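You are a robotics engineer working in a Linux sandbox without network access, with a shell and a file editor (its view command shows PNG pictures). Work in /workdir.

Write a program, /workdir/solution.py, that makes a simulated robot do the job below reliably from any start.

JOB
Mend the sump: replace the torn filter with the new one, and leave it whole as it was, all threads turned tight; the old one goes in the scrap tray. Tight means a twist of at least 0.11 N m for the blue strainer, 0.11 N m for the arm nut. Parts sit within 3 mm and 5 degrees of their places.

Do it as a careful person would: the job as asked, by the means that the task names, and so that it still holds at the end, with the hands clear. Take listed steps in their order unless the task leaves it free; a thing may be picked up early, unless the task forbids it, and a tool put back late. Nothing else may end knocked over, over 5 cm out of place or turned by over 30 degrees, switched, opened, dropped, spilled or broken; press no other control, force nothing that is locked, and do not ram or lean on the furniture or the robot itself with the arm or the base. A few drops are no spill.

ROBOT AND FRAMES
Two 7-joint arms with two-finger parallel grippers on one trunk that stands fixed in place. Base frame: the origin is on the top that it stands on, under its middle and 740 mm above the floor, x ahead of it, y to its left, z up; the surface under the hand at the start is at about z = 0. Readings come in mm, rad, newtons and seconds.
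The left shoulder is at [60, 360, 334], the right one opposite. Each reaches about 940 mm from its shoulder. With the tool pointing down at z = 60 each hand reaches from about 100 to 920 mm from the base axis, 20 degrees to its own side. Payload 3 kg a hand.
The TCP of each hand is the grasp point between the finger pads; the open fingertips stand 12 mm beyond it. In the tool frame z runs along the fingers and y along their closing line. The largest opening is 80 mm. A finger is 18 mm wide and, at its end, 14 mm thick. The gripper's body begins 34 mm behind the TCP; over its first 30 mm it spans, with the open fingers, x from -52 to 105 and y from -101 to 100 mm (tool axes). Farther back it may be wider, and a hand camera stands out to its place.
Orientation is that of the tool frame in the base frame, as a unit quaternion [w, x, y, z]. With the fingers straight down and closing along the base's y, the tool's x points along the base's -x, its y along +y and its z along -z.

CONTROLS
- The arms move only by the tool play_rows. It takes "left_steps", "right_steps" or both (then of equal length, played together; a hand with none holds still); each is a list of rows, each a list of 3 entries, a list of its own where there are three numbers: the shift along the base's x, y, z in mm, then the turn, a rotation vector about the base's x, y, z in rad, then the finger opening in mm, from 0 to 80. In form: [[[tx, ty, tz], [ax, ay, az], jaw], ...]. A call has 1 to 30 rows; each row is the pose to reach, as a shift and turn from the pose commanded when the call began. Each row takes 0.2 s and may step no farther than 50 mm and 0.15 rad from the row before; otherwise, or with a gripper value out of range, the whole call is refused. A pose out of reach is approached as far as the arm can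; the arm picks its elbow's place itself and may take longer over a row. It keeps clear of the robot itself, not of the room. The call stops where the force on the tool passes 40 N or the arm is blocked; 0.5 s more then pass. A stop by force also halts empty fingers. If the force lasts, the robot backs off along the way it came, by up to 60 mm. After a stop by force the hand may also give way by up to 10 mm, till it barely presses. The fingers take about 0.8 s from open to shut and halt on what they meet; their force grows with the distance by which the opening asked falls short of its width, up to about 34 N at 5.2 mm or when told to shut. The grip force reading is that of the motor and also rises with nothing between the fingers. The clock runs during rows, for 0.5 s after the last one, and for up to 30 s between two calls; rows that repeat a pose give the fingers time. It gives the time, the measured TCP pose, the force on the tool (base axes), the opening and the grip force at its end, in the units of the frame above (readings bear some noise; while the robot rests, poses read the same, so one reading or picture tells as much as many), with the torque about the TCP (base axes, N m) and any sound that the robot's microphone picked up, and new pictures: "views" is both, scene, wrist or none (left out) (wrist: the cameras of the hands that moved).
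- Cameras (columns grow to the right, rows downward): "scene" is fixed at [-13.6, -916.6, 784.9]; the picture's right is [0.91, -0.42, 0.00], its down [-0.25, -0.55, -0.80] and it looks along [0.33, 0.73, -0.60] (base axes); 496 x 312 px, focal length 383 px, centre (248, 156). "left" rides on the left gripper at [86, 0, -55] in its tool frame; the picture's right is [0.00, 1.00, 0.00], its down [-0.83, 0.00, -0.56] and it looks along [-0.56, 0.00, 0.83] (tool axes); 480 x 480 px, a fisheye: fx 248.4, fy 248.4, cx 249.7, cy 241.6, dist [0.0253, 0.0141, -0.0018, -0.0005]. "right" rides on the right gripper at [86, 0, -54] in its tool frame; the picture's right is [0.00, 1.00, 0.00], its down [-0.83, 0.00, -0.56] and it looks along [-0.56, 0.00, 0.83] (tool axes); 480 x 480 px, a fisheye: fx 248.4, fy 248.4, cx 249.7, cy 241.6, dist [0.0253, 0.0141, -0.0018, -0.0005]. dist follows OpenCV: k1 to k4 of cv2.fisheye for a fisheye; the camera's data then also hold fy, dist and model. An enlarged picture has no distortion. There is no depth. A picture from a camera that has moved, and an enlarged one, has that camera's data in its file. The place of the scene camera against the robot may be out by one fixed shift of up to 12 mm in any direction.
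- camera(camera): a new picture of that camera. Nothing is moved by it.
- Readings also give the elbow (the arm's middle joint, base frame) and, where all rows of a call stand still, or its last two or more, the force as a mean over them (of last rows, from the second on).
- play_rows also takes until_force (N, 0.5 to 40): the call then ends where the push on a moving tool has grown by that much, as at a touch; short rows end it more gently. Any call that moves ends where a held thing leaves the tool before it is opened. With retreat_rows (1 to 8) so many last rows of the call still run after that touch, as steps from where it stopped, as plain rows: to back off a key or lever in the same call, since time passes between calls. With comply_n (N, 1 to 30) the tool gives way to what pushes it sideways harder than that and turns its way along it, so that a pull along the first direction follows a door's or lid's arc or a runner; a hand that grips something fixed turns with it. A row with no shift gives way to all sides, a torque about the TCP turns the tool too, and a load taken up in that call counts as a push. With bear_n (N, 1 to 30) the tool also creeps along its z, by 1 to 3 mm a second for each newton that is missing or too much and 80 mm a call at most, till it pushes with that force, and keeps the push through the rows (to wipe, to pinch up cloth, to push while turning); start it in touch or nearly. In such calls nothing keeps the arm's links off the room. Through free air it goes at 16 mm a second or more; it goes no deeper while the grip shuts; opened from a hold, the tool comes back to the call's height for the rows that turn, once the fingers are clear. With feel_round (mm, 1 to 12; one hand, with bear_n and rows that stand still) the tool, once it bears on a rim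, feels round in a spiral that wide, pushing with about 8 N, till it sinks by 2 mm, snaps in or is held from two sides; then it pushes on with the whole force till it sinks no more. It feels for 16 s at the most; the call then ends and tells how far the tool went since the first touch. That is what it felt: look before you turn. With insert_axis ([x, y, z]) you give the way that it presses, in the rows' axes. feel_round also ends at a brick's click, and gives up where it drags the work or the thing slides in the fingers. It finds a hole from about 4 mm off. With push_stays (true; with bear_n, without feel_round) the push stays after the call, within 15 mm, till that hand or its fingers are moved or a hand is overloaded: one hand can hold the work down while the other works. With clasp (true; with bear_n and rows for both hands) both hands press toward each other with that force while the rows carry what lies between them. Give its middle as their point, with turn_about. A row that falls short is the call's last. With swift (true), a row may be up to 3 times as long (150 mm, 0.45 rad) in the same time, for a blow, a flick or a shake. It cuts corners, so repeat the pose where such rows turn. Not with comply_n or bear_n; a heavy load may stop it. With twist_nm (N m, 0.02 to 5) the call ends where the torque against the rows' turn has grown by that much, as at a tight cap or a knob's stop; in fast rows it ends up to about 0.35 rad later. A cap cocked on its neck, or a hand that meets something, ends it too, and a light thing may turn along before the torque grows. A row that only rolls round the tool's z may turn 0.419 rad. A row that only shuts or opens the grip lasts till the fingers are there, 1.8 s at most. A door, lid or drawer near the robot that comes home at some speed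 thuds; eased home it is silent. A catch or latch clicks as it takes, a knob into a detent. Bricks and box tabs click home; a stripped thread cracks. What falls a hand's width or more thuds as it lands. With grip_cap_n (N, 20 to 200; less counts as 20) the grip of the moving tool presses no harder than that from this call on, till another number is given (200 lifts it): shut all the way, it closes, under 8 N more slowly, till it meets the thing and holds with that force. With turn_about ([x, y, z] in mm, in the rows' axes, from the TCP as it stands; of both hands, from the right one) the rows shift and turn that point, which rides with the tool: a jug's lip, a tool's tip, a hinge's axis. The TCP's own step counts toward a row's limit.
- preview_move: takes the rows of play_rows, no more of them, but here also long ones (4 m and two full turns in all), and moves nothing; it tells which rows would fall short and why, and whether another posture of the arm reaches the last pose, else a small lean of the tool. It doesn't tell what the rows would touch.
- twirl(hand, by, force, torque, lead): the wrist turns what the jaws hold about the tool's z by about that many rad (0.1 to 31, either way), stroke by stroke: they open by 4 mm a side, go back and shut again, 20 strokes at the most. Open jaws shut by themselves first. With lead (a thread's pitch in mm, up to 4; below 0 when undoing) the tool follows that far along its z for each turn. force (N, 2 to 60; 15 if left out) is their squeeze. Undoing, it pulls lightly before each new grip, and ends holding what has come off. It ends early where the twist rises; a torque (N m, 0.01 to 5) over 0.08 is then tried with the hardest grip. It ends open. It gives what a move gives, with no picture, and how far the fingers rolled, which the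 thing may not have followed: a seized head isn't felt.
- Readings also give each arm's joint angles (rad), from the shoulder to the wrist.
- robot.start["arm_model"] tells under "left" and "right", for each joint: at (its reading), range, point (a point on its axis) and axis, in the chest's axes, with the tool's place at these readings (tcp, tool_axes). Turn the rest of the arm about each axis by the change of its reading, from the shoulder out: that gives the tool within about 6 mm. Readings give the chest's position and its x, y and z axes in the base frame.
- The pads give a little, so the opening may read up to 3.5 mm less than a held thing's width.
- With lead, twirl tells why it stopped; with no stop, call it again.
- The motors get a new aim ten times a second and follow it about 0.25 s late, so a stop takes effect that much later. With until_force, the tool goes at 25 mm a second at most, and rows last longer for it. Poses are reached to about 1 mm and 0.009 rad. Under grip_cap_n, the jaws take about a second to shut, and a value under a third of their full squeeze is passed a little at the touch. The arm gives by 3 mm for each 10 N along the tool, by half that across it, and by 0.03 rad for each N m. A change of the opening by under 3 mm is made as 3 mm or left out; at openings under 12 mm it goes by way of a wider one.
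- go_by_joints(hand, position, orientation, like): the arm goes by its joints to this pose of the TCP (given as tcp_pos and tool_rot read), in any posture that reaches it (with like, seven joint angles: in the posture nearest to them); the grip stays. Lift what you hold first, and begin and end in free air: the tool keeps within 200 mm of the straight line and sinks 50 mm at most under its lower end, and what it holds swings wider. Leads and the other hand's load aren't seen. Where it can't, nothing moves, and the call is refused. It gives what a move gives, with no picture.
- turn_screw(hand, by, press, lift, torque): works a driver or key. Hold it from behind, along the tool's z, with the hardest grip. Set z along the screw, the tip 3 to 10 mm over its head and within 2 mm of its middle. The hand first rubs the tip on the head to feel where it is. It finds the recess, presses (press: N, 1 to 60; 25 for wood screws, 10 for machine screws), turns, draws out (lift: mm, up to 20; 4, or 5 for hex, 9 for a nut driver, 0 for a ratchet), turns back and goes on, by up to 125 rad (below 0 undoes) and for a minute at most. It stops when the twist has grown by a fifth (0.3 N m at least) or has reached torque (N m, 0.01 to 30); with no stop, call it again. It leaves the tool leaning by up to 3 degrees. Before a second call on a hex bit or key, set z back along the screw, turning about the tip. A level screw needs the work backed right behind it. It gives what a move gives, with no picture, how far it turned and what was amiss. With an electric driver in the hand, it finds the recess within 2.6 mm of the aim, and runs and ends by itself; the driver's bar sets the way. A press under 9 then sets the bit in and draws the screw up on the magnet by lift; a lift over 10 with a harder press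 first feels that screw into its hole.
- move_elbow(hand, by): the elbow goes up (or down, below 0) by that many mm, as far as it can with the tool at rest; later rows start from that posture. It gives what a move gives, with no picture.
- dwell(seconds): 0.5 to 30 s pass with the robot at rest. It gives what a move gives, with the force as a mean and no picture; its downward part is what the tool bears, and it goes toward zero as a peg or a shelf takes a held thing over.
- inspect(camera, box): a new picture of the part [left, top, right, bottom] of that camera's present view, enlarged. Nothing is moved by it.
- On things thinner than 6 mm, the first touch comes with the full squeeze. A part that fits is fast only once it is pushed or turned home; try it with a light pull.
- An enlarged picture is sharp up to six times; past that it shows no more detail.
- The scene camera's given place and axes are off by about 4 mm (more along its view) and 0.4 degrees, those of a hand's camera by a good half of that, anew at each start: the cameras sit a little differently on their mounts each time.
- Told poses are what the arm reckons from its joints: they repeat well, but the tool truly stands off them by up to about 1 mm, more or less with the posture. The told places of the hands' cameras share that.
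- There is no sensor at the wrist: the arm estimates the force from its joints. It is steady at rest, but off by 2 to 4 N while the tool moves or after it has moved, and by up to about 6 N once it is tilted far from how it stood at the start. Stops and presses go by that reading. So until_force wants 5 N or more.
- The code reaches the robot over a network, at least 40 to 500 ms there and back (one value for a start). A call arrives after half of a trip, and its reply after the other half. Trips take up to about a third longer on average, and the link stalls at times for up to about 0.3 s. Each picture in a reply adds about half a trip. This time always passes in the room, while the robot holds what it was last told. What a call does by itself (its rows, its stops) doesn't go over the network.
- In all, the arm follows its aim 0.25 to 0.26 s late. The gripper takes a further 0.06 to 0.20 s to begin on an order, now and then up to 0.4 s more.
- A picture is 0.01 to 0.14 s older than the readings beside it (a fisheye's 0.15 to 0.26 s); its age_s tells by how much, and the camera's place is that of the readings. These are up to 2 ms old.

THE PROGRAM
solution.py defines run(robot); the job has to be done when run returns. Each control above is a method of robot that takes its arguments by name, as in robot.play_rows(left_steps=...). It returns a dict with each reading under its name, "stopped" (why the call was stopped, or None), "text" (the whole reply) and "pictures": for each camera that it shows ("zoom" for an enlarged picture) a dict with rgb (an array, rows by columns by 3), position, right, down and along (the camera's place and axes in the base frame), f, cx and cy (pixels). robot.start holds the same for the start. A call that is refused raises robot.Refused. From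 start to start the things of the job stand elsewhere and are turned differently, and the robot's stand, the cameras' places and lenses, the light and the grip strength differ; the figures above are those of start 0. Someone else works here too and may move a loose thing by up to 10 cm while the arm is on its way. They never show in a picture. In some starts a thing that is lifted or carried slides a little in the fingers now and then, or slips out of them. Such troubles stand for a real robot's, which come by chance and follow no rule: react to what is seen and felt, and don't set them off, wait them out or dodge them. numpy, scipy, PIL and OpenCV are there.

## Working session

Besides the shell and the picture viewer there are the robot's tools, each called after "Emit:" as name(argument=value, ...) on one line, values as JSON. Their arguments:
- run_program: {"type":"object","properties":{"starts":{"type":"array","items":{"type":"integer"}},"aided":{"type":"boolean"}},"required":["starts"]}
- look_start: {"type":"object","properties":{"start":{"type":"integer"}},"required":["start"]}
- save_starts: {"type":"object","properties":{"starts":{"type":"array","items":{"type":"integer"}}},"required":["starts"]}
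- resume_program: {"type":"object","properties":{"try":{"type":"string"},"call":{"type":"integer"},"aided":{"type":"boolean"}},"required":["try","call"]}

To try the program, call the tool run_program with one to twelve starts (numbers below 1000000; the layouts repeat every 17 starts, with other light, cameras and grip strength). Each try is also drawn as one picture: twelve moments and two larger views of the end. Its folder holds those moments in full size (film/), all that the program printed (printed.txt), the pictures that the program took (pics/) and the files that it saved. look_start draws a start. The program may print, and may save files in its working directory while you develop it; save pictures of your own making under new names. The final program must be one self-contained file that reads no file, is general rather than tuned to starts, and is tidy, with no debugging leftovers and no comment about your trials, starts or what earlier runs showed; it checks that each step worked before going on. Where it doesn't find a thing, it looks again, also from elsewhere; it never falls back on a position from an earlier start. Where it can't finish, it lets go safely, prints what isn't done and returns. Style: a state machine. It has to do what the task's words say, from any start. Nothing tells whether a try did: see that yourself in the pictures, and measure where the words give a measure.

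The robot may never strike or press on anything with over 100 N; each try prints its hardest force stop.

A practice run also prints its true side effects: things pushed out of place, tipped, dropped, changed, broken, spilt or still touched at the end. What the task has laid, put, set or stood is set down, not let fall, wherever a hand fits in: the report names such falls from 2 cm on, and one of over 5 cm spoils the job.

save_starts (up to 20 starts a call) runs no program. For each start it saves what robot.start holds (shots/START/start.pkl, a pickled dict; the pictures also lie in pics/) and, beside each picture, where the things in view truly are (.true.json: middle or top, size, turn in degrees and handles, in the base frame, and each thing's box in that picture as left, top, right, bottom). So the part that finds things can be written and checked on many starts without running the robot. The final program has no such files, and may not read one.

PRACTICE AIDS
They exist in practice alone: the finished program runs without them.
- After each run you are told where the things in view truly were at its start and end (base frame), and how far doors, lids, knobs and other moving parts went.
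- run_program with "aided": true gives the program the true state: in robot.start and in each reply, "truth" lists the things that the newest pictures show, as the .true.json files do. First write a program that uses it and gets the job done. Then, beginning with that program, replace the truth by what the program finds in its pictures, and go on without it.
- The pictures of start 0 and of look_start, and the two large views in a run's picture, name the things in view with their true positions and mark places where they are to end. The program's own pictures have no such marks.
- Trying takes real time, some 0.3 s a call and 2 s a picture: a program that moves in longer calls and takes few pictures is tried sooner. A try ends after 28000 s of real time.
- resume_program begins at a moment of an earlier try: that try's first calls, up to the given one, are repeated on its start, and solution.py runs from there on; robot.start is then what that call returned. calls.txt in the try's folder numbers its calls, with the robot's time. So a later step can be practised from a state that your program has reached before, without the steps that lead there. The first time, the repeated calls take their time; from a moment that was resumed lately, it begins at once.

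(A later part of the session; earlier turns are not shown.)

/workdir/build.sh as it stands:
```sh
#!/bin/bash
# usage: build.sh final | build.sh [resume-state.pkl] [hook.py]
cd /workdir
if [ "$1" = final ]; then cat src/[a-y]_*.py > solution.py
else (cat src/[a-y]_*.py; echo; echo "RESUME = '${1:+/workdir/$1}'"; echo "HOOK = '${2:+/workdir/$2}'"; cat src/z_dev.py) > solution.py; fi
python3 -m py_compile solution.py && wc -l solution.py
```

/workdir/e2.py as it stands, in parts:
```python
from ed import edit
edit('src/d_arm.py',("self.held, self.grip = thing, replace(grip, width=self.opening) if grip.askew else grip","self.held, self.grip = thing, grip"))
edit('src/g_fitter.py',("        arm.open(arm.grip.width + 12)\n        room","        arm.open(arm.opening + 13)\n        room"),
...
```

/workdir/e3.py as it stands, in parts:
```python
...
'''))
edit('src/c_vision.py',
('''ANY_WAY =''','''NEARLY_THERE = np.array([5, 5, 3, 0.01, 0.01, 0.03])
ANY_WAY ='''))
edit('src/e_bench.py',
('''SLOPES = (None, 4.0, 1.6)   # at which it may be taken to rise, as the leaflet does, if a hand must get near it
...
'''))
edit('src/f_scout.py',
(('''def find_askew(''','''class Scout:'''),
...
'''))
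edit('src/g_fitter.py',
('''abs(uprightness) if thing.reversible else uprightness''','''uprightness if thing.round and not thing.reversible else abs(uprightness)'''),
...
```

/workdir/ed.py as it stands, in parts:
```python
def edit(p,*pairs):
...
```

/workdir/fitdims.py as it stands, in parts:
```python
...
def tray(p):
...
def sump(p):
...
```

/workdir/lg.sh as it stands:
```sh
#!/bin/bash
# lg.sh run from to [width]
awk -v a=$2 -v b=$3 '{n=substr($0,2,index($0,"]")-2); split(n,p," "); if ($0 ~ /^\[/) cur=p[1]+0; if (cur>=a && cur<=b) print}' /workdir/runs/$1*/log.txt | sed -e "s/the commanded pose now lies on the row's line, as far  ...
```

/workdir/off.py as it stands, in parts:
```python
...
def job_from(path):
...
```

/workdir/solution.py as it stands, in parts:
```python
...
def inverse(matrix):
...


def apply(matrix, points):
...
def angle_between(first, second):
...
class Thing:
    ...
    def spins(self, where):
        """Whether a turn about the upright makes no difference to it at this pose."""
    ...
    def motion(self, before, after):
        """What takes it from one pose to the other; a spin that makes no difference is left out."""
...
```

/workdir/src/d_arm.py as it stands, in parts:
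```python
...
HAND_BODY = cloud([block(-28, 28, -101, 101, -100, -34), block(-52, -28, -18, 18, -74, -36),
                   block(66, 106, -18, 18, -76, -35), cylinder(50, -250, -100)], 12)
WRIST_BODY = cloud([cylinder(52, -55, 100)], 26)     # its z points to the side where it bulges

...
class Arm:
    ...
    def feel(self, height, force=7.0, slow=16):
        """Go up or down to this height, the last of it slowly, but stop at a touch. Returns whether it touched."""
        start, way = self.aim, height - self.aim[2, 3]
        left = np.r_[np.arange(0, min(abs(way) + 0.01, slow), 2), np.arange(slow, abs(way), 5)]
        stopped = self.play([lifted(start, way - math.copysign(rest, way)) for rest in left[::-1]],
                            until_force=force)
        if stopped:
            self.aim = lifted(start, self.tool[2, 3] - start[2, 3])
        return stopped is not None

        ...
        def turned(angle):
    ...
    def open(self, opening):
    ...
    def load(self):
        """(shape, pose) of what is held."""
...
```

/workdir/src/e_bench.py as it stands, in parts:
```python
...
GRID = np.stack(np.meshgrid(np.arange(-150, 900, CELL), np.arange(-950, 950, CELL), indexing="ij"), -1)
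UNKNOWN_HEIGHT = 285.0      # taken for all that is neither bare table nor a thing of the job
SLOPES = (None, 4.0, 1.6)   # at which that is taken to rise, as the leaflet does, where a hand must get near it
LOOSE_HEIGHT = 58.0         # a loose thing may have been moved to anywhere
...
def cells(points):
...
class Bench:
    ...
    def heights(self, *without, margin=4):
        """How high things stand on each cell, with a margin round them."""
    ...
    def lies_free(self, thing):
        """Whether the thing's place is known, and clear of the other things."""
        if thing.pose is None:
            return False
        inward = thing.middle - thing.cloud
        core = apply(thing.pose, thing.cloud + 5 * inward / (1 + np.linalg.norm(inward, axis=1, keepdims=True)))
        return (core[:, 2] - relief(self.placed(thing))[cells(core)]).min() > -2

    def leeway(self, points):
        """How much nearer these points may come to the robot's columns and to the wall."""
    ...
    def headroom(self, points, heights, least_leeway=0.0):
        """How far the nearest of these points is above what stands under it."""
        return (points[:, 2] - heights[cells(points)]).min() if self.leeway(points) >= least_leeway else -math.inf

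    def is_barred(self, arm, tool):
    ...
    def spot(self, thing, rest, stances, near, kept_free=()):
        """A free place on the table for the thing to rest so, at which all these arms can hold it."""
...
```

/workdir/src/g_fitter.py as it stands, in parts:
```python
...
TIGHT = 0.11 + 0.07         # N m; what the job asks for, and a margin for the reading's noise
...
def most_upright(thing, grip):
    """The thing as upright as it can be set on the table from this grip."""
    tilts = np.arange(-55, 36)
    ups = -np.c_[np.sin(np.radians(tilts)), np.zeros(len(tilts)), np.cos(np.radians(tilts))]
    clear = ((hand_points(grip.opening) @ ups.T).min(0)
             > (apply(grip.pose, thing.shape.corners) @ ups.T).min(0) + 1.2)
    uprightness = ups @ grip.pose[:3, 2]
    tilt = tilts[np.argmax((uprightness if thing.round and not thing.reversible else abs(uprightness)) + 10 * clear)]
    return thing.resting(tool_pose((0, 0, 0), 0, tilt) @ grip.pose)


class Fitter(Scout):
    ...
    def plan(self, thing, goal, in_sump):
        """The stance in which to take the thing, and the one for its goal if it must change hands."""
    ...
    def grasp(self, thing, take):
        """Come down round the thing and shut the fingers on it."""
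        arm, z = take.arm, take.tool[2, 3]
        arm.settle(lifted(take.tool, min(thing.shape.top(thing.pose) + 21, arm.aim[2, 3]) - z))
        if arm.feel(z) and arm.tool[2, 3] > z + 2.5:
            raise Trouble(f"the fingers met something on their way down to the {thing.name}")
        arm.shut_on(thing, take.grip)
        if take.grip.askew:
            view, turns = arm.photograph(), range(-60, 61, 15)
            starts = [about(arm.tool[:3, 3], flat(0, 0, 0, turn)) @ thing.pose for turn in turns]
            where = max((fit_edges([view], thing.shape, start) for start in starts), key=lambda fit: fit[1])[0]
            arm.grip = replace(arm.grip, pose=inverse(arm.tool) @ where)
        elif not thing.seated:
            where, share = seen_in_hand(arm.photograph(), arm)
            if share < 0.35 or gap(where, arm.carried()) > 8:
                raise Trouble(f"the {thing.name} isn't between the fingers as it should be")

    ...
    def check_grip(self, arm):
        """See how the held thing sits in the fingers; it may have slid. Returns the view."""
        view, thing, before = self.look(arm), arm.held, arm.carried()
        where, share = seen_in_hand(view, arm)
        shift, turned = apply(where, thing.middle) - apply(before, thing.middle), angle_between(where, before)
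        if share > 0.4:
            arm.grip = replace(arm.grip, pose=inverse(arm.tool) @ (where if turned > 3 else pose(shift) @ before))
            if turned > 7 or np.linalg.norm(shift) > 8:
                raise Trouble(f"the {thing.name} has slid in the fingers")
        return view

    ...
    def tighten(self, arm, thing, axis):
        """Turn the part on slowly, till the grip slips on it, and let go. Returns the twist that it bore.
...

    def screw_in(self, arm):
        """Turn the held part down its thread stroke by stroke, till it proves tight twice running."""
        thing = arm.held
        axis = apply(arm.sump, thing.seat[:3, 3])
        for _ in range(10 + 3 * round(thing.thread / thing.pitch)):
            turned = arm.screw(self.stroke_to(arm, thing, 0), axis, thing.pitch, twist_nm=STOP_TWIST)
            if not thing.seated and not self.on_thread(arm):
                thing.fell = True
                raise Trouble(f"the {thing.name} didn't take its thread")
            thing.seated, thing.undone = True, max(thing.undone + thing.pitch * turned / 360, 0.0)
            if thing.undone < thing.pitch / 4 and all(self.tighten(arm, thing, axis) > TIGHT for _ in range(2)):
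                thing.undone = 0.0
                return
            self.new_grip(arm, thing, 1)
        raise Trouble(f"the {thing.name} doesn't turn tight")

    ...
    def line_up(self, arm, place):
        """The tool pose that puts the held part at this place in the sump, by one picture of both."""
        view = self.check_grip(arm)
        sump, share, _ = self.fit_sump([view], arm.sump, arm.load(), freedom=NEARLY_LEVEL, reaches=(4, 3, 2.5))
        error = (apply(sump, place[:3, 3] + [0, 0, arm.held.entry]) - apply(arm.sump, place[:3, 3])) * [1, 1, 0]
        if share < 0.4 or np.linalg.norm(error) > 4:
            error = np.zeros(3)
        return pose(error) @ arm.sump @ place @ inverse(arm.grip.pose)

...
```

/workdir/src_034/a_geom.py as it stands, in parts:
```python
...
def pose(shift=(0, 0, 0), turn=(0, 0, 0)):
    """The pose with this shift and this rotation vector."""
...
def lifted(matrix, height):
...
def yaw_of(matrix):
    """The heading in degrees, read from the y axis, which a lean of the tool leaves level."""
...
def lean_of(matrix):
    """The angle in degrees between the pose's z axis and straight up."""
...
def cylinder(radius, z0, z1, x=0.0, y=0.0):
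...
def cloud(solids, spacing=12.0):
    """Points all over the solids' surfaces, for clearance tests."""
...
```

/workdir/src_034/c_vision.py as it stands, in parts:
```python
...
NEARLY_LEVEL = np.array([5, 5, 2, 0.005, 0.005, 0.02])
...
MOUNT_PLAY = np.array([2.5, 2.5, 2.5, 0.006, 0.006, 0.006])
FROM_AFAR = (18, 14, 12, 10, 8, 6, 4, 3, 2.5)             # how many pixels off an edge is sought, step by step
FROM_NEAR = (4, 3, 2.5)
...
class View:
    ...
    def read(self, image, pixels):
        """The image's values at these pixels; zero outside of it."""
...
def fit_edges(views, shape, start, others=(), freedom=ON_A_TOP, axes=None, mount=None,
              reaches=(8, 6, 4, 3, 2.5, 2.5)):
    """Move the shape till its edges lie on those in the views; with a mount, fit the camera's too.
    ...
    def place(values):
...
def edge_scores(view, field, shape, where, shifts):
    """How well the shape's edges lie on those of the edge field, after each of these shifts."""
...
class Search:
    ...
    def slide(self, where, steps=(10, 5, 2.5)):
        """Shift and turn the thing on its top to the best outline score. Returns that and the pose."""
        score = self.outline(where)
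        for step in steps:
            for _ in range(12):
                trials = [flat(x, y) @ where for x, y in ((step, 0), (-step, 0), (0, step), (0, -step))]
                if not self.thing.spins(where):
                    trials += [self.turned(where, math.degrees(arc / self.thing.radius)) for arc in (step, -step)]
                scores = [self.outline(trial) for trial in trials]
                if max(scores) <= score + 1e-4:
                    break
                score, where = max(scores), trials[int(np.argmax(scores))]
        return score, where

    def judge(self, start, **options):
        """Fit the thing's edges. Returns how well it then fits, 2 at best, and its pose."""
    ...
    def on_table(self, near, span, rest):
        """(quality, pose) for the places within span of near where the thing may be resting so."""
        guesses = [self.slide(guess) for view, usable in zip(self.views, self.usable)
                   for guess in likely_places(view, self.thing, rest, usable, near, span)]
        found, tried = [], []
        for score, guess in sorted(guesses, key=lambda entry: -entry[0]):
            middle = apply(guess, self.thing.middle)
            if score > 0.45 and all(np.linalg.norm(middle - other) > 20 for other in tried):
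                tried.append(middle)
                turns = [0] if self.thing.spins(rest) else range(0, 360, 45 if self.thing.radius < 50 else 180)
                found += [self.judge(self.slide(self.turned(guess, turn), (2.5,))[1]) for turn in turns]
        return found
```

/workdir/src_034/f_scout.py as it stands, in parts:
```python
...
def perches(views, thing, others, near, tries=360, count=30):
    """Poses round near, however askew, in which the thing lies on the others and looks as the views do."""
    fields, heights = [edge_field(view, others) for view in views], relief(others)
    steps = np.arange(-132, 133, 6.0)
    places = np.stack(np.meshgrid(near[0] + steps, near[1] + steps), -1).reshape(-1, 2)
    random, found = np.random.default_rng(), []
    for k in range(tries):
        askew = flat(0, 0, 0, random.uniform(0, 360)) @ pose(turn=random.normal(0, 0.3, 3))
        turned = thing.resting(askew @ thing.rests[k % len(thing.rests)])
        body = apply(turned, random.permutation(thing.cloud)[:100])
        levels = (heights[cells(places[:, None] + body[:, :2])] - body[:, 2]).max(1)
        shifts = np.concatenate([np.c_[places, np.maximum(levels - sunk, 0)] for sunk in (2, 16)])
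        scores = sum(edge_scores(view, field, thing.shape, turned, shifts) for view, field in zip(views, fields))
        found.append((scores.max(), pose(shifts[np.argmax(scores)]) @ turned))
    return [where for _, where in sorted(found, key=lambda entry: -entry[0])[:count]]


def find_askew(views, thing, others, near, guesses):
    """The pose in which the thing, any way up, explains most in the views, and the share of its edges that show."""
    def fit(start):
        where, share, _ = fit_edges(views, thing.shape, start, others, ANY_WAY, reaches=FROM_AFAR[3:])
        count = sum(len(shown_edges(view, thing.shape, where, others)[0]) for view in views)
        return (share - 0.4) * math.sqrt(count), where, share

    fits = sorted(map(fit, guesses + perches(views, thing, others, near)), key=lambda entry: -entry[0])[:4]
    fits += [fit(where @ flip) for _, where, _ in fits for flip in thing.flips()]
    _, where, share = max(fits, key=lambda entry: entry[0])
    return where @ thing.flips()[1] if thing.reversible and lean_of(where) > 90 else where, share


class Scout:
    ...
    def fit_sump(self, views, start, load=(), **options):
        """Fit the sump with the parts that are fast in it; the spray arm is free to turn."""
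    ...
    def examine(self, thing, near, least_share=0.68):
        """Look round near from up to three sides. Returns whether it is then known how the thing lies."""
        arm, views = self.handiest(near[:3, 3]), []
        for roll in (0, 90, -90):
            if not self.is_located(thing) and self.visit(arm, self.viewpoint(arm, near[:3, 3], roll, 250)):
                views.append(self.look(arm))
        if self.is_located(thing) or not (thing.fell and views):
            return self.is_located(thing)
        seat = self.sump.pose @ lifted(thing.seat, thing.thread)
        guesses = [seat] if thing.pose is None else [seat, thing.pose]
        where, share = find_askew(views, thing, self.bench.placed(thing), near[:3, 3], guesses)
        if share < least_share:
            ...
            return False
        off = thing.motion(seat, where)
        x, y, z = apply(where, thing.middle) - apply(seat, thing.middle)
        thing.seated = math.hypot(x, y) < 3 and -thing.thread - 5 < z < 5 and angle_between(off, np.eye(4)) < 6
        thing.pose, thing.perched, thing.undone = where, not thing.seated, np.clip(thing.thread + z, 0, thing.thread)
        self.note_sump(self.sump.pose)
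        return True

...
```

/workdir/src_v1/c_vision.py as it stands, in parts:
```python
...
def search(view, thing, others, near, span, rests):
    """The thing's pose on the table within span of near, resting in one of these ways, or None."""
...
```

```bash
cd /workdir && cat > cmp2.py <<'E'
import off,sys,glob,pickle,numpy as np,time
from off import *
def show(s): return '-' if s is None else '%s(%d,%d y%d l%d c%.2f)'%(s.arm.side[0],*s.tool[:2,3],yaw_of(s.tool),180-lean_of(s.tool),s.cost)
variants=[cloud([cylinder(52,-55,100)],26),cloud([cylinder(54,-56,132)],14)]
print([len(v) for v in variants],len(HAND_BODY))
n=0
for r in sys.argv[1:]:
  for f in sorted(glob.glob(f'runs/{r}/state*.pkl')):
    d=pickle.load(open(f,'rb'))
    if d['state'] not in ('TAKE_OFF','SCRAP','PUT_IN','SET_RIGHT'): continue
    outs=[]
    for v in variants:
        off.WRIST_BODY=v
        j=job_from(f); th=j.things[d['thing']]; j.bench.wall=GRID[j.bench.bare.sum(1)>20,0,0].max()
        goal={'SCRAP':lifted(j.tray.pose,4),'PUT_IN':j.sump.pose@th.seat}.get(d['state'])
        try:
            take,give=j.plan(th,goal,d['state']=='PUT_IN'); out=show(take)+' '+show(give)
            if give:
                sp=j.bench.spot(th,th.rests[0],[take,give],take.tool[:3,3]); out+=' via %d,%d'%tuple(sp[:2,3])
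        except Trouble as e: out=str(e)
        outs.append(out)
    n+=1
    if outs[0]!=outs[1]: print(f[5:-4],d['state'],d['thing'],'|',outs[0],'|',outs[1],flush=True)
print(n)
E
time python3 cmp2.py '037*' '034*' 2>&1 | tail -40 | cut -c1-200
```

```text
[76, 278] 977
037_start11/state245 PUT_IN filter | r(80,-187 y38 l50 c0.67) l(320,-10 y-90 l0 c0.00) via 510,-190 | r(80,-187 y38 l50 c0.67) l(320,-10 y-90 l0 c0.00) via 470,-190
037_start45/state275 PUT_IN filter | r(80,-187 y38 l50 c0.66) l(320,-10 y-89 l0 c0.01) via 510,-190 | r(80,-187 y38 l50 c0.66) l(320,-10 y-89 l0 c0.01) via 470,-190
037_start57/state219 SCRAP torn filter | l(320,-10 y-90 l0 c0.00) r(411,-387 y40 l0 c0.00) via 510,-110 | l(320,-10 y-90 l0 c0.00) r(411,-387 y40 l0 c0.00) via 510,-130
037_start62/state250 PUT_IN filter | r(78,-186 y38 l50 c0.66) l(319,-9 y-90 l0 c0.00) via 510,-190 | r(78,-186 y38 l50 c0.66) l(319,-9 y-90 l0 c0.00) via 470,-190
037_start63/state227 SCRAP torn filter | l(319,-9 y-89 l0 c0.01) l(253,-372 y-120 l35 c0.07) via 510,-190 | l(319,-9 y-89 l0 c0.01) l(253,-372 y-120 l35 c0.07) via 570,-170
037_start63/state265 SCRAP torn filter | l(511,-190 y-65 l34 c0.38) - | l(511,-190 y-95 l0 c0.00) l(253,-372 y-120 l35 c0.07) via 570,-170
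037_start73/state219 SCRAP torn filter | l(320,-10 y-89 l0 c0.01) r(297,-419 y30 l34 c0.07) via 490,-150 | l(320,-10 y-89 l0 c0.01) r(297,-419 y30 l34 c0.07) via 490,-170
034_start61/state404 PUT_IN arm nut | l(190,-132 y-135 l19 c0.35) l(370,-144 y-103 l0 c0.00) via 310,110 | l(190,-132 y-30 l20 c0.39) l(370,-144 y-103 l0 c0.00) via 310,110
034_start62/state250 PUT_IN filter | r(78,-186 y38 l50 c0.66) l(319,-9 y-90 l0 c0.00) via 330,190 | r(78,-186 y38 l50 c0.66) l(319,-9 y-90 l0 c0.00) via 270,-270
034_start62/state322 PUT_IN blue strainer | r(608,-70 y27 l0 c0.02) l(319,-9 y-135 l0 c0.02) via 590,-90 | r(608,-70 y27 l0 c0.02) l(319,-9 y-135 l0 c0.02) via 610,-90
034_start64/state347 PUT_IN blue strainer | l(209,-9 y-112 l0 c0.00) - | l(209,-9 y-127 l20 c0.35) l(369,-159 y-135 l0 c0.02) via 370,30
034_start64/state420 PUT_IN arm nut | l(186,-113 y-134 l19 c0.35) l(369,-244 y-107 l0 c0.00) via 230,-10 | l(186,-113 y-44 l20 c0.38) l(369,-244 y-107 l0 c0.00) via 250,10
034_start65/state314 PUT_IN steel screen | r(533,-412 y75 l11 c0.04) - | r(533,-412 y75 l0 c0.02) -
034_start65/state416 PUT_IN arm nut | l(230,9 y-109 l0 c0.00) - | r(230,9 y110 l19 c0.34) l(320,-294 y-113 l0 c0.00) via 250,10
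034_start66/state270 PUT_IN filter | l(163,-166 y-153 l19 c0.35) l(370,-9 y-89 l0 c0.00) via 410,370 | l(163,-166 y-168 l19 c0.36) l(370,-9 y-89 l0 c0.00) via 410,370
034_start67/state271 PUT_IN filter | l(142,-252 y-127 l34 c0.44) l(319,-10 y-89 l0 c0.01) via 470,-210 | l(142,-252 y-142 l34 c0.48) l(319,-10 y-89 l0 c0.01) via 470,-210
034_start69/state414 PUT_IN arm nut | l(190,-109 y-134 l20 c0.35) l(369,-144 y-103 l0 c0.00) via 310,110 | r(190,-109 y107 l0 c0.82) -
034_start70/state219 SCRAP torn filter | l(370,-60 y-90 l0 c0.00) r(259,-432 y24 l50 c0.10) via 350,130 | l(370,-60 y-90 l0 c0.00) r(259,-432 y24 l50 c0.10) via 370,130
034_start70/state269 PUT_IN filter | l(131,-209 y-142 l35 c0.38) l(370,-60 y-90 l0 c0.00) via 310,110 | l(131,-209 y-157 l35 c0.39) l(370,-60 y-90 l0 c0.00) via 310,110
034_start70/state343 PUT_IN blue strainer | l(210,50 y-109 l0 c0.10) - | l(210,50 y-169 l19 c0.37) l(370,-60 y-135 l0 c0.02) via 330,130
034_start70/state415 PUT_IN arm nut | l(190,-110 y-134 l20 c0.35) l(370,-145 y-103 l0 c0.00) via 310,110 | r(190,-110 y47 l19 c0.37) l(370,-145 y-103 l0 c0.00) via 310,110
034_start71/state443 PUT_IN spray arm | r(251,71 y59 l0 c0.03) - | l(251,71 y-120 l0 c0.09) -
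034_start71/state469 PUT_IN arm nut | l(187,-134 y-135 l19 c0.35) l(369,-196 y-105 l0 c0.00) via 230,50 | l(187,-134 y-30 l20 c0.39) l(369,-196 y-105 l0 c0.00) via 230,50
205
real	1m25.721s
user	1m24.999s
sys	0m0.544s
```

```bash
cd /workdir; ./lg.sh 037_start45 412 456 200 | sed 's/ J \[[^]]*\]//' | cut -c1-170; ./lg.sh 037_start62 512 542 200 | sed 's/ J \[[^]]*\]//' | cut -c1-170
```

```text
[412 691.3] feel l 5 {uf: 9} (320.7 -9.4 100.0 y-135.0 l0.0) F [-0.9,0.3,1.6] Tz 0.2 o 32.2 ["row 4: FORCE; "]
[413 692.3] follow l 2 (320.7 -9.4 100.0 y-135.0 l0.0) F [-3.9,1.7,2.6] Tz 0.21 o 32.2 
[414 693.2] open l 1 (322.0 -8.8 99.8 y-135.0 l0.0) F [-2.13,0.4,1.65] Tz 0.11 o 45.1 
[415 695.0] spin l 5 (321.6 -8.7 100.0 y-44.9 l0.2) F [-0.9,1.6,0.2] Tz 0.4 o 45.1 
[416 695.9] follow l 2 (320.4 -10.0 94.6 y-45.0 l0.3) F [-0.8,1.6,0.6] Tz 0.3 o 45.1 
[417 697.3] shut_on l 2 (320.0 -10.4 94.5 y-45.2 l0.2) F [-1.37,-0.65,0.41] Tz 0.32 o 32.5 
[418 700.1] screw l 11 {'twist_nm': 0.35} (319.5 -10.5 93.7 y-135.0 l0.3) F [-3.8,-2.3,2.4] Tz 0.25 o 32.5 
[419 701.5] open l 1 (319.5 -10.5 93.6 y-135.0 l0.3) F [-0.93,1.26,2.33] Tz 0.25 o 45.4 
[420 703.0] spin l 5 (320.6 -9.9 93.3 y-44.9 l0.3) F [-1.5,0.7,1.3] Tz 0.0 o 45.4 
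[421 704.0] follow l 2 (320.6 -9.9 93.3 y-45.0 l0.3) F [-1.46,0.96,1.47] Tz 0.03 o 45.4 
[422 705.2] shut_on l 2 (320.2 -10.4 93.3 y-45.0 l0.3) F [-1.96,-0.87,1.35] Tz 0.15 o 32.5 
[423 708.7] screw l 11 {'twist_nm': 0.35} (319.6 -10.6 92.3 y-135.3 l0.3) F [-2.8,-2.5,1.9] Tz 0.27 o 32.5 
[424 710.1] open l 1 (319.6 -10.6 92.2 y-135.3 l0.3) F [-2.04,1.28,2.04] Tz 0.27 o 45.4 
[425 711.7] spin l 5 (320.6 -10.0 92.3 y-44.7 l0.1) F [-2.2,1.1,1.8] Tz 0.09 o 45.4 
[426 712.6] follow l 2 (320.8 -9.9 92.4 y-45.0 l0.2) F [-2.22,1.39,1.66] Tz 0.14 o 45.4 
[427 714.3] shut_on l 2 (320.2 -10.5 92.3 y-45.3 l0.2) F [-2.43,-0.52,1.81] Tz 0.28 o 32.5 
[428 716.5] screw l 8 (319.8 -10.0 92.3 y-64.2 l0.0) F [-0.7,1.6,0.8] Tz 0.5 o 32.2 
[429 717.5] open l 1 (320.4 -10.3 92.6 y-65.0 l0.1) F [-0.71,1.67,1.05] Tz 0.18 o 45.4 
[429 717.5] tighten [left,blue strainer:(320.2 -10.0 47.2 y0.1 l0.0),[320.2 -10. 47. ]] -> 0.32 0.0s
[430 718.2] open l 1 (320.4 -10.3 92.6 y-65.0 l0.0) F [-0.33,1.63,0.88] Tz 0.17 o 45.4 
[431 719.0] spin l 1 (320.5 -10.2 92.4 y-44.8 l0.0) F [-0.2,0.3,1.1] Tz 0.2 o 45.4 
[432 720.0] follow l 2 (320.6 -10.2 92.4 y-45.0 l0.0) F [-0.16,0.36,0.99] Tz 0.2 o 45.4 
[433 721.3] shut_on l 2 (320.1 -10.6 92.5 y-45.2 l0.0) F [-0.87,-0.17,1.15] Tz 0.2 o 32.2 
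[434 723.5] screw l 8 (319.8 -10.5 92.8 y-64.0 l0.3) F [-1.2,-1.1,1.1] Tz 0.49 o 32.5 
[435 724.5] open l 1 (319.9 -10.4 92.8 y-65.0 l0.1) F [0.27,-0.01,0.06] Tz 0.43 o 45.4 
[435 724.5] tighten [left,blue strainer:(320.2 -10.0 47.2 y0.1 l0.0),[320.2 -10. 47. ]] -> 0.06 0.0s
[436 725.2] open l 1 (319.8 -10.5 92.7 y-65.1 l0.1) F [0.8,0.49,0.08] Tz 0.43 o 45.4 
[437 726.0] spin l 1 (320.3 -9.9 92.7 y-44.8 l0.2) F [-1.3,0.8,-0.7] Tz 0.14 o 45.4 
[438 727.0] follow l 2 (320.2 -9.9 92.6 y-45.2 l0.2) F [-1.17,0.86,-0.74] Tz 0.16 o 45.4 
[439 728.1] shut_on l 2 (319.8 -10.4 92.6 y-45.3 l0.3) F [-2.38,-0.24,-0.46] Tz -0.02 o 32.2 
[440 729.0] screw l 11 {'twist_nm': 0.35} (319.8 -10.4 92.7 y-48.7 l0.1) F [-0.3,1.4,0.0] Tz 0.11 o 32.5 ['row 2: the torque grew by the amount asked; the commanded po
[441 730.0] open l 1 (319.9 -10.3 92.7 y-48.3 l0.1) F [-0.65,1.9,0.2] Tz 0.08 o 45.4 
[442 730.8] spin l 1 (319.8 -10.4 92.6 y-44.3 l0.1) F [-1.2,2.0,1.3] Tz 0.15 o 45.4 
[443 731.7] follow l 2 (319.9 -10.3 92.5 y-44.4 l0.1) F [-1.19,1.87,1.19] Tz 0.15 o 45.4 
[444 733.1] shut_on l 2 (319.8 -10.3 92.6 y-44.5 l0.1) F [-1.4,1.81,1.55] Tz 0.14 o 32.5 
[445 735.3] screw l 8 (319.9 -10.5 92.8 y-63.8 l0.2) F [-1.2,1.7,1.2] Tz 0.68 o 32.2 
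[446 736.3] open l 1 (319.7 -10.6 92.8 y-64.5 l0.2) F [-0.8,1.52,1.23] Tz 0.18 o 45.4 
[446 736.3] tighten [left,blue strainer:(320.2 -10.0 47.2 y0.1 l0.0),[320.2 -10. 47. ]] -> 0.50 0.0s
[447 737.0] open l 1 (319.7 -10.6 92.8 y-64.5 l0.2) F [-0.8,1.29,1.17] Tz 0.19 o 45.4 
[448 737.8] spin l 1 (320.0 -10.3 92.6 y-44.0 l0.2) F [-1.6,0.9,0.5] Tz 0.22 o 45.4 
[449 738.8] follow l 2 (319.9 -10.5 92.6 y-44.4 l0.1) F [-1.78,0.73,0.67] Tz 0.16 o 45.4 
[450 740.4] shut_on l 2 (319.9 -10.4 92.6 y-44.5 l0.1) F [-1.73,0.88,1.02] Tz 0.23 o 32.2 
[451 742.6] screw l 8 (319.9 -10.6 92.8 y-63.8 l0.3) F [0.3,0.1,0.2] Tz 0.68 o 32.2 
[452 743.6] open l 1 (319.9 -10.6 92.8 y-64.4 l0.2) F [0.65,0.16,0.12] Tz 0.27 o 45.4 
[452 743.6] tighten [left,blue strainer:(320.2 -10.0 47.2 y0.1 l0.0),[320.2 -10. 47. ]] -> 0.41 0.0s
[452 743.6] screw_in [left] -> None 0.2s
[453 744.5] open l 1 (319.9 -10.6 92.7 y-64.4 l0.2) F [0.75,0.11,0.1] Tz 0.27 o 59.4 
[454 747.5] feel l 12 {uf: 12} (319.4 -10.5 124.2 y-64.4 l0.2) F [-0.2,-0.6,-1.1] Tz 0.27 o 59.4 
[456 748.8] follow l 3 (319.9 -10.4 154.3 y-64.4 l0.2) F [0.32,0.69,-0.72] Tz 0.08 o 59.4 
[512 949.1] screw r 22 {'twist_nm': 0.35} (319.5 -94.8 150.6 y1.0 l0.4) F [-4.1,-7.6,3.2] Tz -0.19 o 31.0 
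[513 950.6] open r 1 (319.6 -94.9 150.6 y1.1 l0.5) F [-0.6,-0.98,1.02] Tz -0.16 o 42.9 
[514 953.1] spin r 9 (320.5 -93.1 150.3 y-178.7 l0.2) F [-1.5,-0.3,-1.5] Tz -0.11 o 42.9 
[515 954.2] follow r 2 (320.6 -93.1 150.5 y-179.3 l0.2) F [-1.16,-0.31,-1.13] Tz -0.1 o 42.9 
[516 956.0] shut_on r 2 (320.3 -94.9 150.2 y-179.4 l0.3) F [-1.23,-2.24,-0.48] Tz -0.19 o 30.7 
[517 962.7] screw r 22 {'twist_nm': 0.35} (319.7 -95.0 149.2 y1.0 l0.3) F [1.1,-7.4,-1.2] Tz -0.02 o 30.7 
[518 964.1] open r 1 (319.8 -94.9 149.2 y1.0 l0.3) F [1.62,-0.88,-1.35] Tz -0.04 o 42.9 
[519 966.6] spin r 9 (320.1 -93.4 149.1 y-179.0 l0.3) F [-0.6,-0.5,0.4] Tz -0.23 o 42.9 
[520 967.7] follow r 2 (320.3 -93.4 149.2 y-179.4 l0.3) F [-0.52,-0.41,0.86] Tz -0.22 o 42.9 
[521 969.0] shut_on r 2 (320.1 -94.8 149.1 y-179.4 l0.6) F [-1.3,-4.54,0.76] Tz -0.14 o 30.7 
[522 971.2] screw r 8 (320.1 -94.9 149.0 y160.9 l0.4) F [-1.3,-2.9,0.6] Tz 0.01 o 30.7 
[523 972.3] open r 1 (320.6 -93.9 149.9 y160.9 l0.4) F [-1.27,-1.31,-1.04] Tz -0.09 o 42.6 
[523 972.3] tighten [right,arm nut:(319.4 -94.5 135.4 y-0.2 l0.0),[319.1 -94.8 135. ]] -> 0.10 0.0s
[524 973.2] open r 1 (320.5 -93.9 149.8 y160.9 l0.4) F [-1.34,-0.72,-0.94] Tz -0.09 o 42.6 
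[525 974.1] spin r 1 (320.2 -93.5 149.8 y-178.7 l0.4) F [-1.2,0.2,0.6] Tz -0.1 o 42.6 
[526 975.2] follow r 2 (320.3 -93.7 149.8 y-179.2 l0.5) F [-1.16,0.14,0.63] Tz -0.09 o 42.6 
[527 976.6] shut_on r 2 (320.2 -94.8 150.0 y-179.3 l0.5) F [-1.43,-3.02,0.28] Tz -0.12 o 30.7 
[528 979.7] screw r 22 {'twist_nm': 0.35} (319.8 -94.6 149.6 y128.8 l0.1) F [-1.8,-0.5,0.2] Tz -0.2 o 29.7 ['row 8: the torque grew by the amount asked; the commanded
[529 980.7] open r 1 (319.7 -94.6 149.6 y129.3 l0.2) F [-2.07,-0.34,0.25] Tz -0.23 o 42.6 
[530 982.0] spin r 3 (320.1 -95.0 149.2 y-178.6 l0.2) F [-0.4,-1.0,0.3] Tz 0.01 o 42.6 
[531 983.1] follow r 2 (320.1 -94.8 149.3 y-179.0 l0.2) F [-0.88,-1.8,-0.23] Tz 0.02 o 42.6 
[532 984.4] shut_on r 2 (320.1 -95.0 149.3 y-179.0 l0.2) F [-1.07,-2.11,-0.19] Tz 0.0 o 30.4 
[533 986.7] screw r 8 (319.1 -94.8 149.6 y162.1 l0.2) F [-1.6,0.0,-0.7] Tz 0.4 o 30.4 
[534 987.8] open r 1 (319.6 -94.7 149.7 y161.0 l0.4) F [-1.19,-0.16,0.17] Tz -0.12 o 43.2 
[534 987.8] tighten [right,arm nut:(319.4 -94.5 135.1 y-0.2 l0.0),[319.1 -94.8 135. ]] -> 0.52 0.0s
[535 988.6] open r 1 (319.5 -94.7 149.7 y161.0 l0.4) F [-0.25,-0.33,0.82] Tz -0.12 o 43.2 
[536 989.5] spin r 1 (319.6 -94.9 149.7 y-178.9 l0.3) F [-1.8,-1.6,-1.2] Tz -0.01 o 43.2 
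[537 990.6] follow r 2 (319.5 -94.8 149.7 y-179.1 l0.3) F [-1.78,-1.57,-1.15] Tz 0.01 o 43.2 
[538 991.9] shut_on r 2 (319.5 -95.1 149.7 y-179.1 l0.3) F [-1.72,-2.5,-0.69] Tz -0.04 o 30.7 
[539 994.2] screw r 8 (319.4 -94.9 149.6 y161.9 l0.1) F [-2.1,0.5,0.3] Tz 0.39 o 30.4 
[540 995.4] open r 1 (319.4 -94.9 149.5 y160.9 l0.2) F [-1.57,-0.71,0.22] Tz -0.14 o 43.2 
[540 995.4] tighten [right,arm nut:(319.4 -94.5 135.1 y-0.2 l0.0),[319.1 -94.8 135. ]] -> 0.53 0.0s
[540 995.4] screw_in [right] -> None 0.5s
[541 996.5] open r 1 (319.4 -95.0 149.5 y160.9 l0.2) F [-1.68,-1.36,-0.02] Tz -0.14 o 57.1 
[542 999.6] feel r 12 {uf: 12} (319.4 -93.9 181.6 y160.9 l0.1) F [-0.9,-0.1,-1.7] Tz -0.17 o 57.1 
```

```bash
cd /workdir && cat > t2.py <<'E'
import glob,re,sys
rows=[]
for r in sys.argv[1:]:
  for f in sorted(glob.glob(f'runs/{r}*/log.txt')):
    L=open(f).read().split('\n')
    for k,l in enumerate(L):
        if ' tighten [' in l:
            y=lambda s: float(re.search(r' y(-?[\d.]+) l',s)[1])
            a,b=L[k-2],L[k-1]
            rows.append((round((y(a)-y(b)+180)%360-180,1),float(re.search(r'-> (\S+)',l)[1]),'n' if 'nut' in l else 's'))
print(' '.join('%s/%s%s'%r for r in sorted(rows)))
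E
python3 t2.py 036 037
```

```text
-0.3/0.65n -0.1/-0.02s -0.1/-0.01s -0.1/0.0s -0.1/0.63n -0.1/0.65n -0.1/0.65n -0.1/0.66n -0.1/0.75n 0.0/-0.07n 0.0/-0.07n 0.0/-0.06s 0.0/-0.04n 0.0/-0.03s 0.0/-0.03s 0.0/-0.03s 0.0/-0.03s 0.0/-0.02n 0.0/-0.02n 0.0/-0.02s 0.0/-0.02s 0.0/-0.02s 0.0/-0.02s 0.0/-0.02s 0.0/-0.02s 0.0/-0.01n 0.0/-0.01n 0.0/-0.01n 0.0/-0.01s 0.0/-0.01s 0.0/-0.01s 0.0/-0.01s 0.0/-0.01s 0.0/-0.01s 0.0/-0.01s 0.0/-0.01s 0.0/0.0n 0.0/0.0n 0.0/0.0n 0.0/0.0n 0.0/0.0n 0.0/0.0n 0.0/0.0n 0.0/0.0s 0.0/0.0s 0.0/0.0s 0.0/0.0s 0.0/0.0s 0.0/0.01n 0.0/0.01n 0.0/0.01n 0.0/0.01n 0.0/0.01n 0.0/0.01n 0.0/0.01n 0.0/0.01n 0.0/0.01n 0.0/0.01n 0.0/0.01n 0.0/0.02n 0.0/0.02n 0.0/0.02n 0.0/0.02n 0.0/0.02n 0.0/0.02n 0.0/0.03s 0.0/0.03s 0.0/0.04s 0.0/0.06n 0.0/0.07s 0.0/0.1n 0.0/0.3s 0.0/0.43n 0.0/0.56n 0.0/0.61n 0.0/0.63n 0.1/-0.02s 0.1/0.0n 0.2/0.39s 0.3/0.59s 0.4/0.43s 0.5/0.41n 0.5/0.41s 0.5/0.45s 0.5/0.5s 0.5/0.51n 0.6/0.18s 0.6/0.23s 0.6/0.28s 0.6/0.34s 0.6/0.37s 0.6/0.38n 0.6/0.38s 0.6/0.4s 0.6/0.41s 0.6/0.45n 0.6/0.51s 0.6/0.64s 0.7/0.34s 0.7/0.38s 0.7/0.39s 0.7/0.42s 0.7/0.5s 0.7/0.5s 0.7/0.52s 0.7/0.6s 0.8/0.27s 0.8/0.32s 0.9/0.26s 0.9/0.44s 0.9/0.45s 0.9/0.56n 0.9/0.64n 1.0/0.06s 1.0/0.29n 1.0/0.42n 1.0/0.42n 1.0/0.43s 1.0/0.44s 1.0/0.47n 1.0/0.47s 1.0/0.48n 1.0/0.48n 1.0/0.48s 1.0/0.5n 1.0/0.51n 1.0/0.53n 1.0/0.54n 1.0/0.54n 1.0/0.6n 1.0/0.63n 1.0/0.71s 1.1/0.36s 1.1/0.39s 1.1/0.41s 1.1/0.5n 1.1/0.5n 1.1/0.51s 1.1/0.52n 1.1/0.52n 1.1/0.52n 1.1/0.55n 1.1/0.56n 1.1/0.58n 1.1/0.62s 1.1/0.64s 1.1/0.65s 1.2/0.34s 1.2/0.43s 1.2/0.45n 1.2/0.5s 1.2/0.52n 1.2/0.54s 1.2/0.57s 1.2/0.58s 1.2/0.62n 1.2/0.64n 1.2/0.64s 1.2/0.76s 1.3/0.64n 1.4/0.49n 1.5/0.57n 1.5/0.77n 1.5/0.78n 1.6/0.68n 1.6/0.72n
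```

```bash
cd /workdir && cp -r src src_037 && cat > e1.py <<'E'
from ed import edit
edit('src/d_arm.py',("WRIST_BODY = cloud([cylinder(52, -55, 100)], 26)     #","WRIST_BODY = cloud([cylinder(54, -56, 132)], 14)     #"))
edit('src/g_fitter.py',
 ('''    def screw_in(self, arm):
        """Turn the held part down its thread stroke by stroke, till it proves tight twice running."""
''','''    def proves_tight(self, arm, thing, axis):
        """Whether the part bears the twist that the job asks for, twice running."""
        for _ in range(2):
            twist = self.tighten(arm, thing, axis)
            if twist < TIGHT:
                return False
        print(f"The {thing.name} is tight: it bore {twist:.2f} N m.")
        return True

    def screw_in(self, arm):
        """Turn the held part down its thread stroke by stroke, till it is tight."""
'''),
 ("and all(self.tighten(arm, thing, axis) > TIGHT for _ in range(2)):","and self.proves_tight(arm, thing, axis):"))
E
python3 e1.py && ./build.sh final && awk 'length>110{n++} length>100{m++} END{print n,m}' solution.py && awk 'length>110{print FILENAME":"FNR": "length}' src/[a-y]_*.py | tr '\n' ' '; python3 -m pyflakes solution.py 2>&1 | head; python3 -m pycodestyle --max-line-length=120 solution.py 2>&1 | head; cat > unused.py <<'E'
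import ast,re
src=open('solution.py').read(); t=ast.parse(src); names=set()
for n in ast.walk(t):
    if isinstance(n,(ast.FunctionDef,ast.ClassDef)): names.add(n.name)
    elif isinstance(n,ast.Name) and isinstance(n.ctx,ast.Store): names.add(n.id)
    elif isinstance(n,ast.Attribute) and isinstance(n.ctx,ast.Store): names.add(n.attr)
    elif isinstance(n,ast.arg): names.add(n.arg)
    elif isinstance(n,ast.alias): names.add(n.asname or n.name)
print([x for x in names if len(re.findall(r'\b'+x+r'\b',src))<2])
E
python3 unused.py
```

```text
1968 solution.py
16 85
src/c_vision.py:12: 111 src/c_vision.py:289: 114 src/c_vision.py:313: 111 src/d_arm.py:202: 115 src/e_bench.py:10: 112 src/e_bench.py:98: 112 src/e_bench.py:107: 114 src/f_scout.py:24: 113 src/f_scout.py:30: 116 src/f_scout.py:236: 111 src/f_scout.py:237: 117 src/g_fitter.py:23: 117 src/g_fitter.py:99: 111 src/g_fitter.py:145: 114 src/g_fitter.py:308: 111 src/g_fitter.py:309: 112 
python3.13: No module named pyflakes
python3.13: No module named pycodestyle
['run', '__post_init__']
```

```bash
cd /workdir && cat > e1.py <<'E'
from ed import edit
edit('src/c_vision.py',
 ("FROM_AFAR = (18, 14, 12, 10, 8, 6, 4, 3, 2.5)             # how many pixels off an edge is sought, step by step",
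  "FROM_AFAR = (18, 14, 12, 10, 8, 6, 4, 3, 2.5)           # how many pixels off an edge is sought, step by step"),
 ("""                    trials += [self.turned(where, math.degrees(arc / self.thing.radius)) for arc in (step, -step)]
""","""                    turn = math.degrees(step / self.thing.radius)
                    trials += [self.turned(where, turn), self.turned(where, -turn)]
"""),
 ("""                turns = [0] if self.thing.spins(rest) else range(0, 360, 45 if self.thing.radius < 50 else 180)
                found += [self.judge(self.slide(self.turned(guess, turn), (2.5,))[1]) for turn in turns]
""","""                found += [self.judge(self.slide(self.turned(guess, turn), (2.5,))[1]) for turn in turns]
"""),
 ("""        found, tried = [], []
""","""        turns = [0] if self.thing.spins(rest) else range(0, 360, 45 if self.thing.radius < 50 else 180)
        found, tried = [], []
"""))
edit('src/d_arm.py',
 ('"""Go up or down to this height, the last of it slowly, but stop at a touch. Returns whether it touched."""',
  '"""Go up or down to this height, the last of it slowly. Returns whether a touch stopped it."""'))
edit('src/e_bench.py',
 ("SLOPES = (None, 4.0, 1.6)   # at which that is taken to rise, as the leaflet does, where a hand must get near it",
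  "SLOPES = (None, 4.0, 1.6)   # at which that is taken to rise, like the leaflet, where a hand must get near"),
 ("""        core = apply(thing.pose, thing.cloud + 5 * inward / (1 + np.linalg.norm(inward, axis=1, keepdims=True)))
""","""        inward /= 1 + np.linalg.norm(inward, axis=1, keepdims=True)
        core = apply(thing.pose, thing.cloud + 5 * inward)
"""),
 ("""        return (points[:, 2] - heights[cells(points)]).min() if self.leeway(points) >= least_leeway else -math.inf
""","""        if self.leeway(points) < least_leeway:
            return -math.inf
        return (points[:, 2] - heights[cells(points)]).min()
"""))
edit('src/f_scout.py',
 ("""        scores = sum(edge_scores(view, field, thing.shape, turned, shifts) for view, field in zip(views, fields))
""","""        scores = sum(edge_scores(view, field, thing.shape, turned, shifts)
                     for view, field in zip(views, fields))
"""),
 ('"""The pose in which the thing, any way up, explains most in the views, and the share of its edges that show."""',
  '"""The pose, any way up, that explains most in the views, and the share of its edges that show."""'),
 ("""        thing.seated = math.hypot(x, y) < 3 and -thing.thread - 5 < z < 5 and angle_between(off, np.eye(4)) < 6
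        thing.pose, thing.perched, thing.undone = where, not thing.seated, np.clip(thing.thread + z, 0, thing.thread)
""","""        thing.seated = math.hypot(x, y) < 3 and -thing.thread - 5 < z < 5 and turned < 6
        thing.pose, thing.perched = where, not thing.seated
        thing.undone = np.clip(thing.thread + z, 0, thing.thread)
"""),
 ("        off = thing.motion(seat, where)\n","        turned = angle_between(thing.motion(seat, where), np.eye(4))\n"))
edit('src/g_fitter.py',
 ("""    tilt = tilts[np.argmax((uprightness if thing.round and not thing.reversible else abs(uprightness)) + 10 * clear)]
""","""    if thing.reversible or not thing.round:
        uprightness = abs(uprightness)
    tilt = tilts[np.argmax(uprightness + 10 * clear)]
"""),
 ("""            where = max((fit_edges([view], thing.shape, start) for start in starts), key=lambda fit: fit[1])[0]
""","""            fits = [fit_edges([view], thing.shape, start) for start in starts]
            where = max(fits, key=lambda fit: fit[1])[0]
"""),
 ("""            arm.grip = replace(arm.grip, pose=inverse(arm.tool) @ (where if turned > 3 else pose(shift) @ before))
""","""            now = where if turned > 3 else pose(shift) @ before
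            arm.grip = replace(arm.grip, pose=inverse(arm.tool) @ now)
"""),
 ("""        sump, share, _ = self.fit_sump([view], arm.sump, arm.load(), freedom=NEARLY_LEVEL, reaches=(4, 3, 2.5))
        error = (apply(sump, place[:3, 3] + [0, 0, arm.held.entry]) - apply(arm.sump, place[:3, 3])) * [1, 1, 0]
""","""        sump, share, _ = self.fit_sump([view], arm.sump, arm.load(), freedom=NEARLY_LEVEL, reaches=FROM_NEAR)
        mouth = place[:3, 3] + [0, 0, arm.held.entry]
        error = (apply(sump, mouth) - apply(arm.sump, mouth)) * [1, 1, 0]
"""))
E
python3 e1.py; for f in src/[b-h]_*.py; do printf "%s: " $f; head -3 $f | cut -c1-10 | tr '\n' '|'; echo; done; ./build.sh final; grep -n -B3 "^# ------" solution.py | awk 'NR%1==0' | grep -v "^--$" | cut -c1-40 | head -70 | tr '\n' ' '
```

```text
src/b_parts.py: # --------|# The thin|# --------|
src/c_vision.py: # --------|# Seeing|# --------|
src/d_arm.py: ||# --------|
src/e_bench.py: ||# --------|
src/f_scout.py: ||# --------|
src/g_fitter.py: ||# --------|
src/h_job.py: ||# --------|
1979 solution.py
14-from scipy import ndimage 15-from scipy.spatial.transform import R 16- 17:# ----------------------------------- 18-# Poses 19:# ----------------------------------- 83-    return (degrees + 180.0) % 360.0  84- 85- 86:# ----------------------------------- 87-# Shapes 88:# ----------------------------------- 215-        clouds += [points[(depth > - 216-    return np.concatenate(clouds) 217- 218:# ---------------------------------- 219-# The things of the job. Each has it 220:# ---------------------------------- 421-        Thing("scrap tray", tray_sha 422-        Thing("sump", sump_shape(),  423-    return {thing.name: thing for th 424:# ---------------------------------- 425-# Seeing 426:# ----------------------------------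 739-        return found 740- 741- 742:# ---------------------------------- 743-# Moving 744:# ---------------------------------- 998-        return View(picture, self) 999- 1000- 1001:# --------------------------------- 1002-# The bench: what stands where, whe 1003:# --------------------------------- 1192-        return [way for _, way in s 1193- 1194- 1195:# --------------------------------- 1196-# Getting about and finding things 1197:# --------------------------------- 1460-        thing.fell = False 1461- 1462- 1463:# --------------------------------- 1464-# Taking, screwing and putting 1465:# --------------------------------- 1802-        raise Trouble(f"the {thing. 1803- 1804- 1805:# --------------------------------- 1806-# The job 1807:# --------------------------------- 
```

```bash
cd /workdir && sed -i '1i\\' src/b_parts.py && sed -i '1i\\' src/c_vision.py && sed -i '1i\\' src/c_vision.py && ./build.sh && python3 -u smoke.py | tail -2 && ./build.sh final && sed -n '214,221p;423,430p' solution.py | cut -c1-60; awk 'length>110' solution.py; python3 unused.py; cp solution.py final_038.py
```

```text
2097 solution.py
smoke ok
1982 solution.py
        depth = (solid.offsets - points @ solid.normals.T).m
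        clouds += [points[(depth > -0.5) & (depth < spacing 
    return np.concatenate(clouds)


# ----------------------------------------------------------
# The things of the job. Each has its origin under its middl
# ----------------------------------------------------------
        Thing("sump", sump_shape(), "any")]
    return {thing.name: thing for thing in things}


# ----------------------------------------------------------
# Seeing
# ----------------------------------------------------------

['run', '__post_init__']
```

```bash
cd /workdir && ./build.sh
```

```text
2097 solution.py
```

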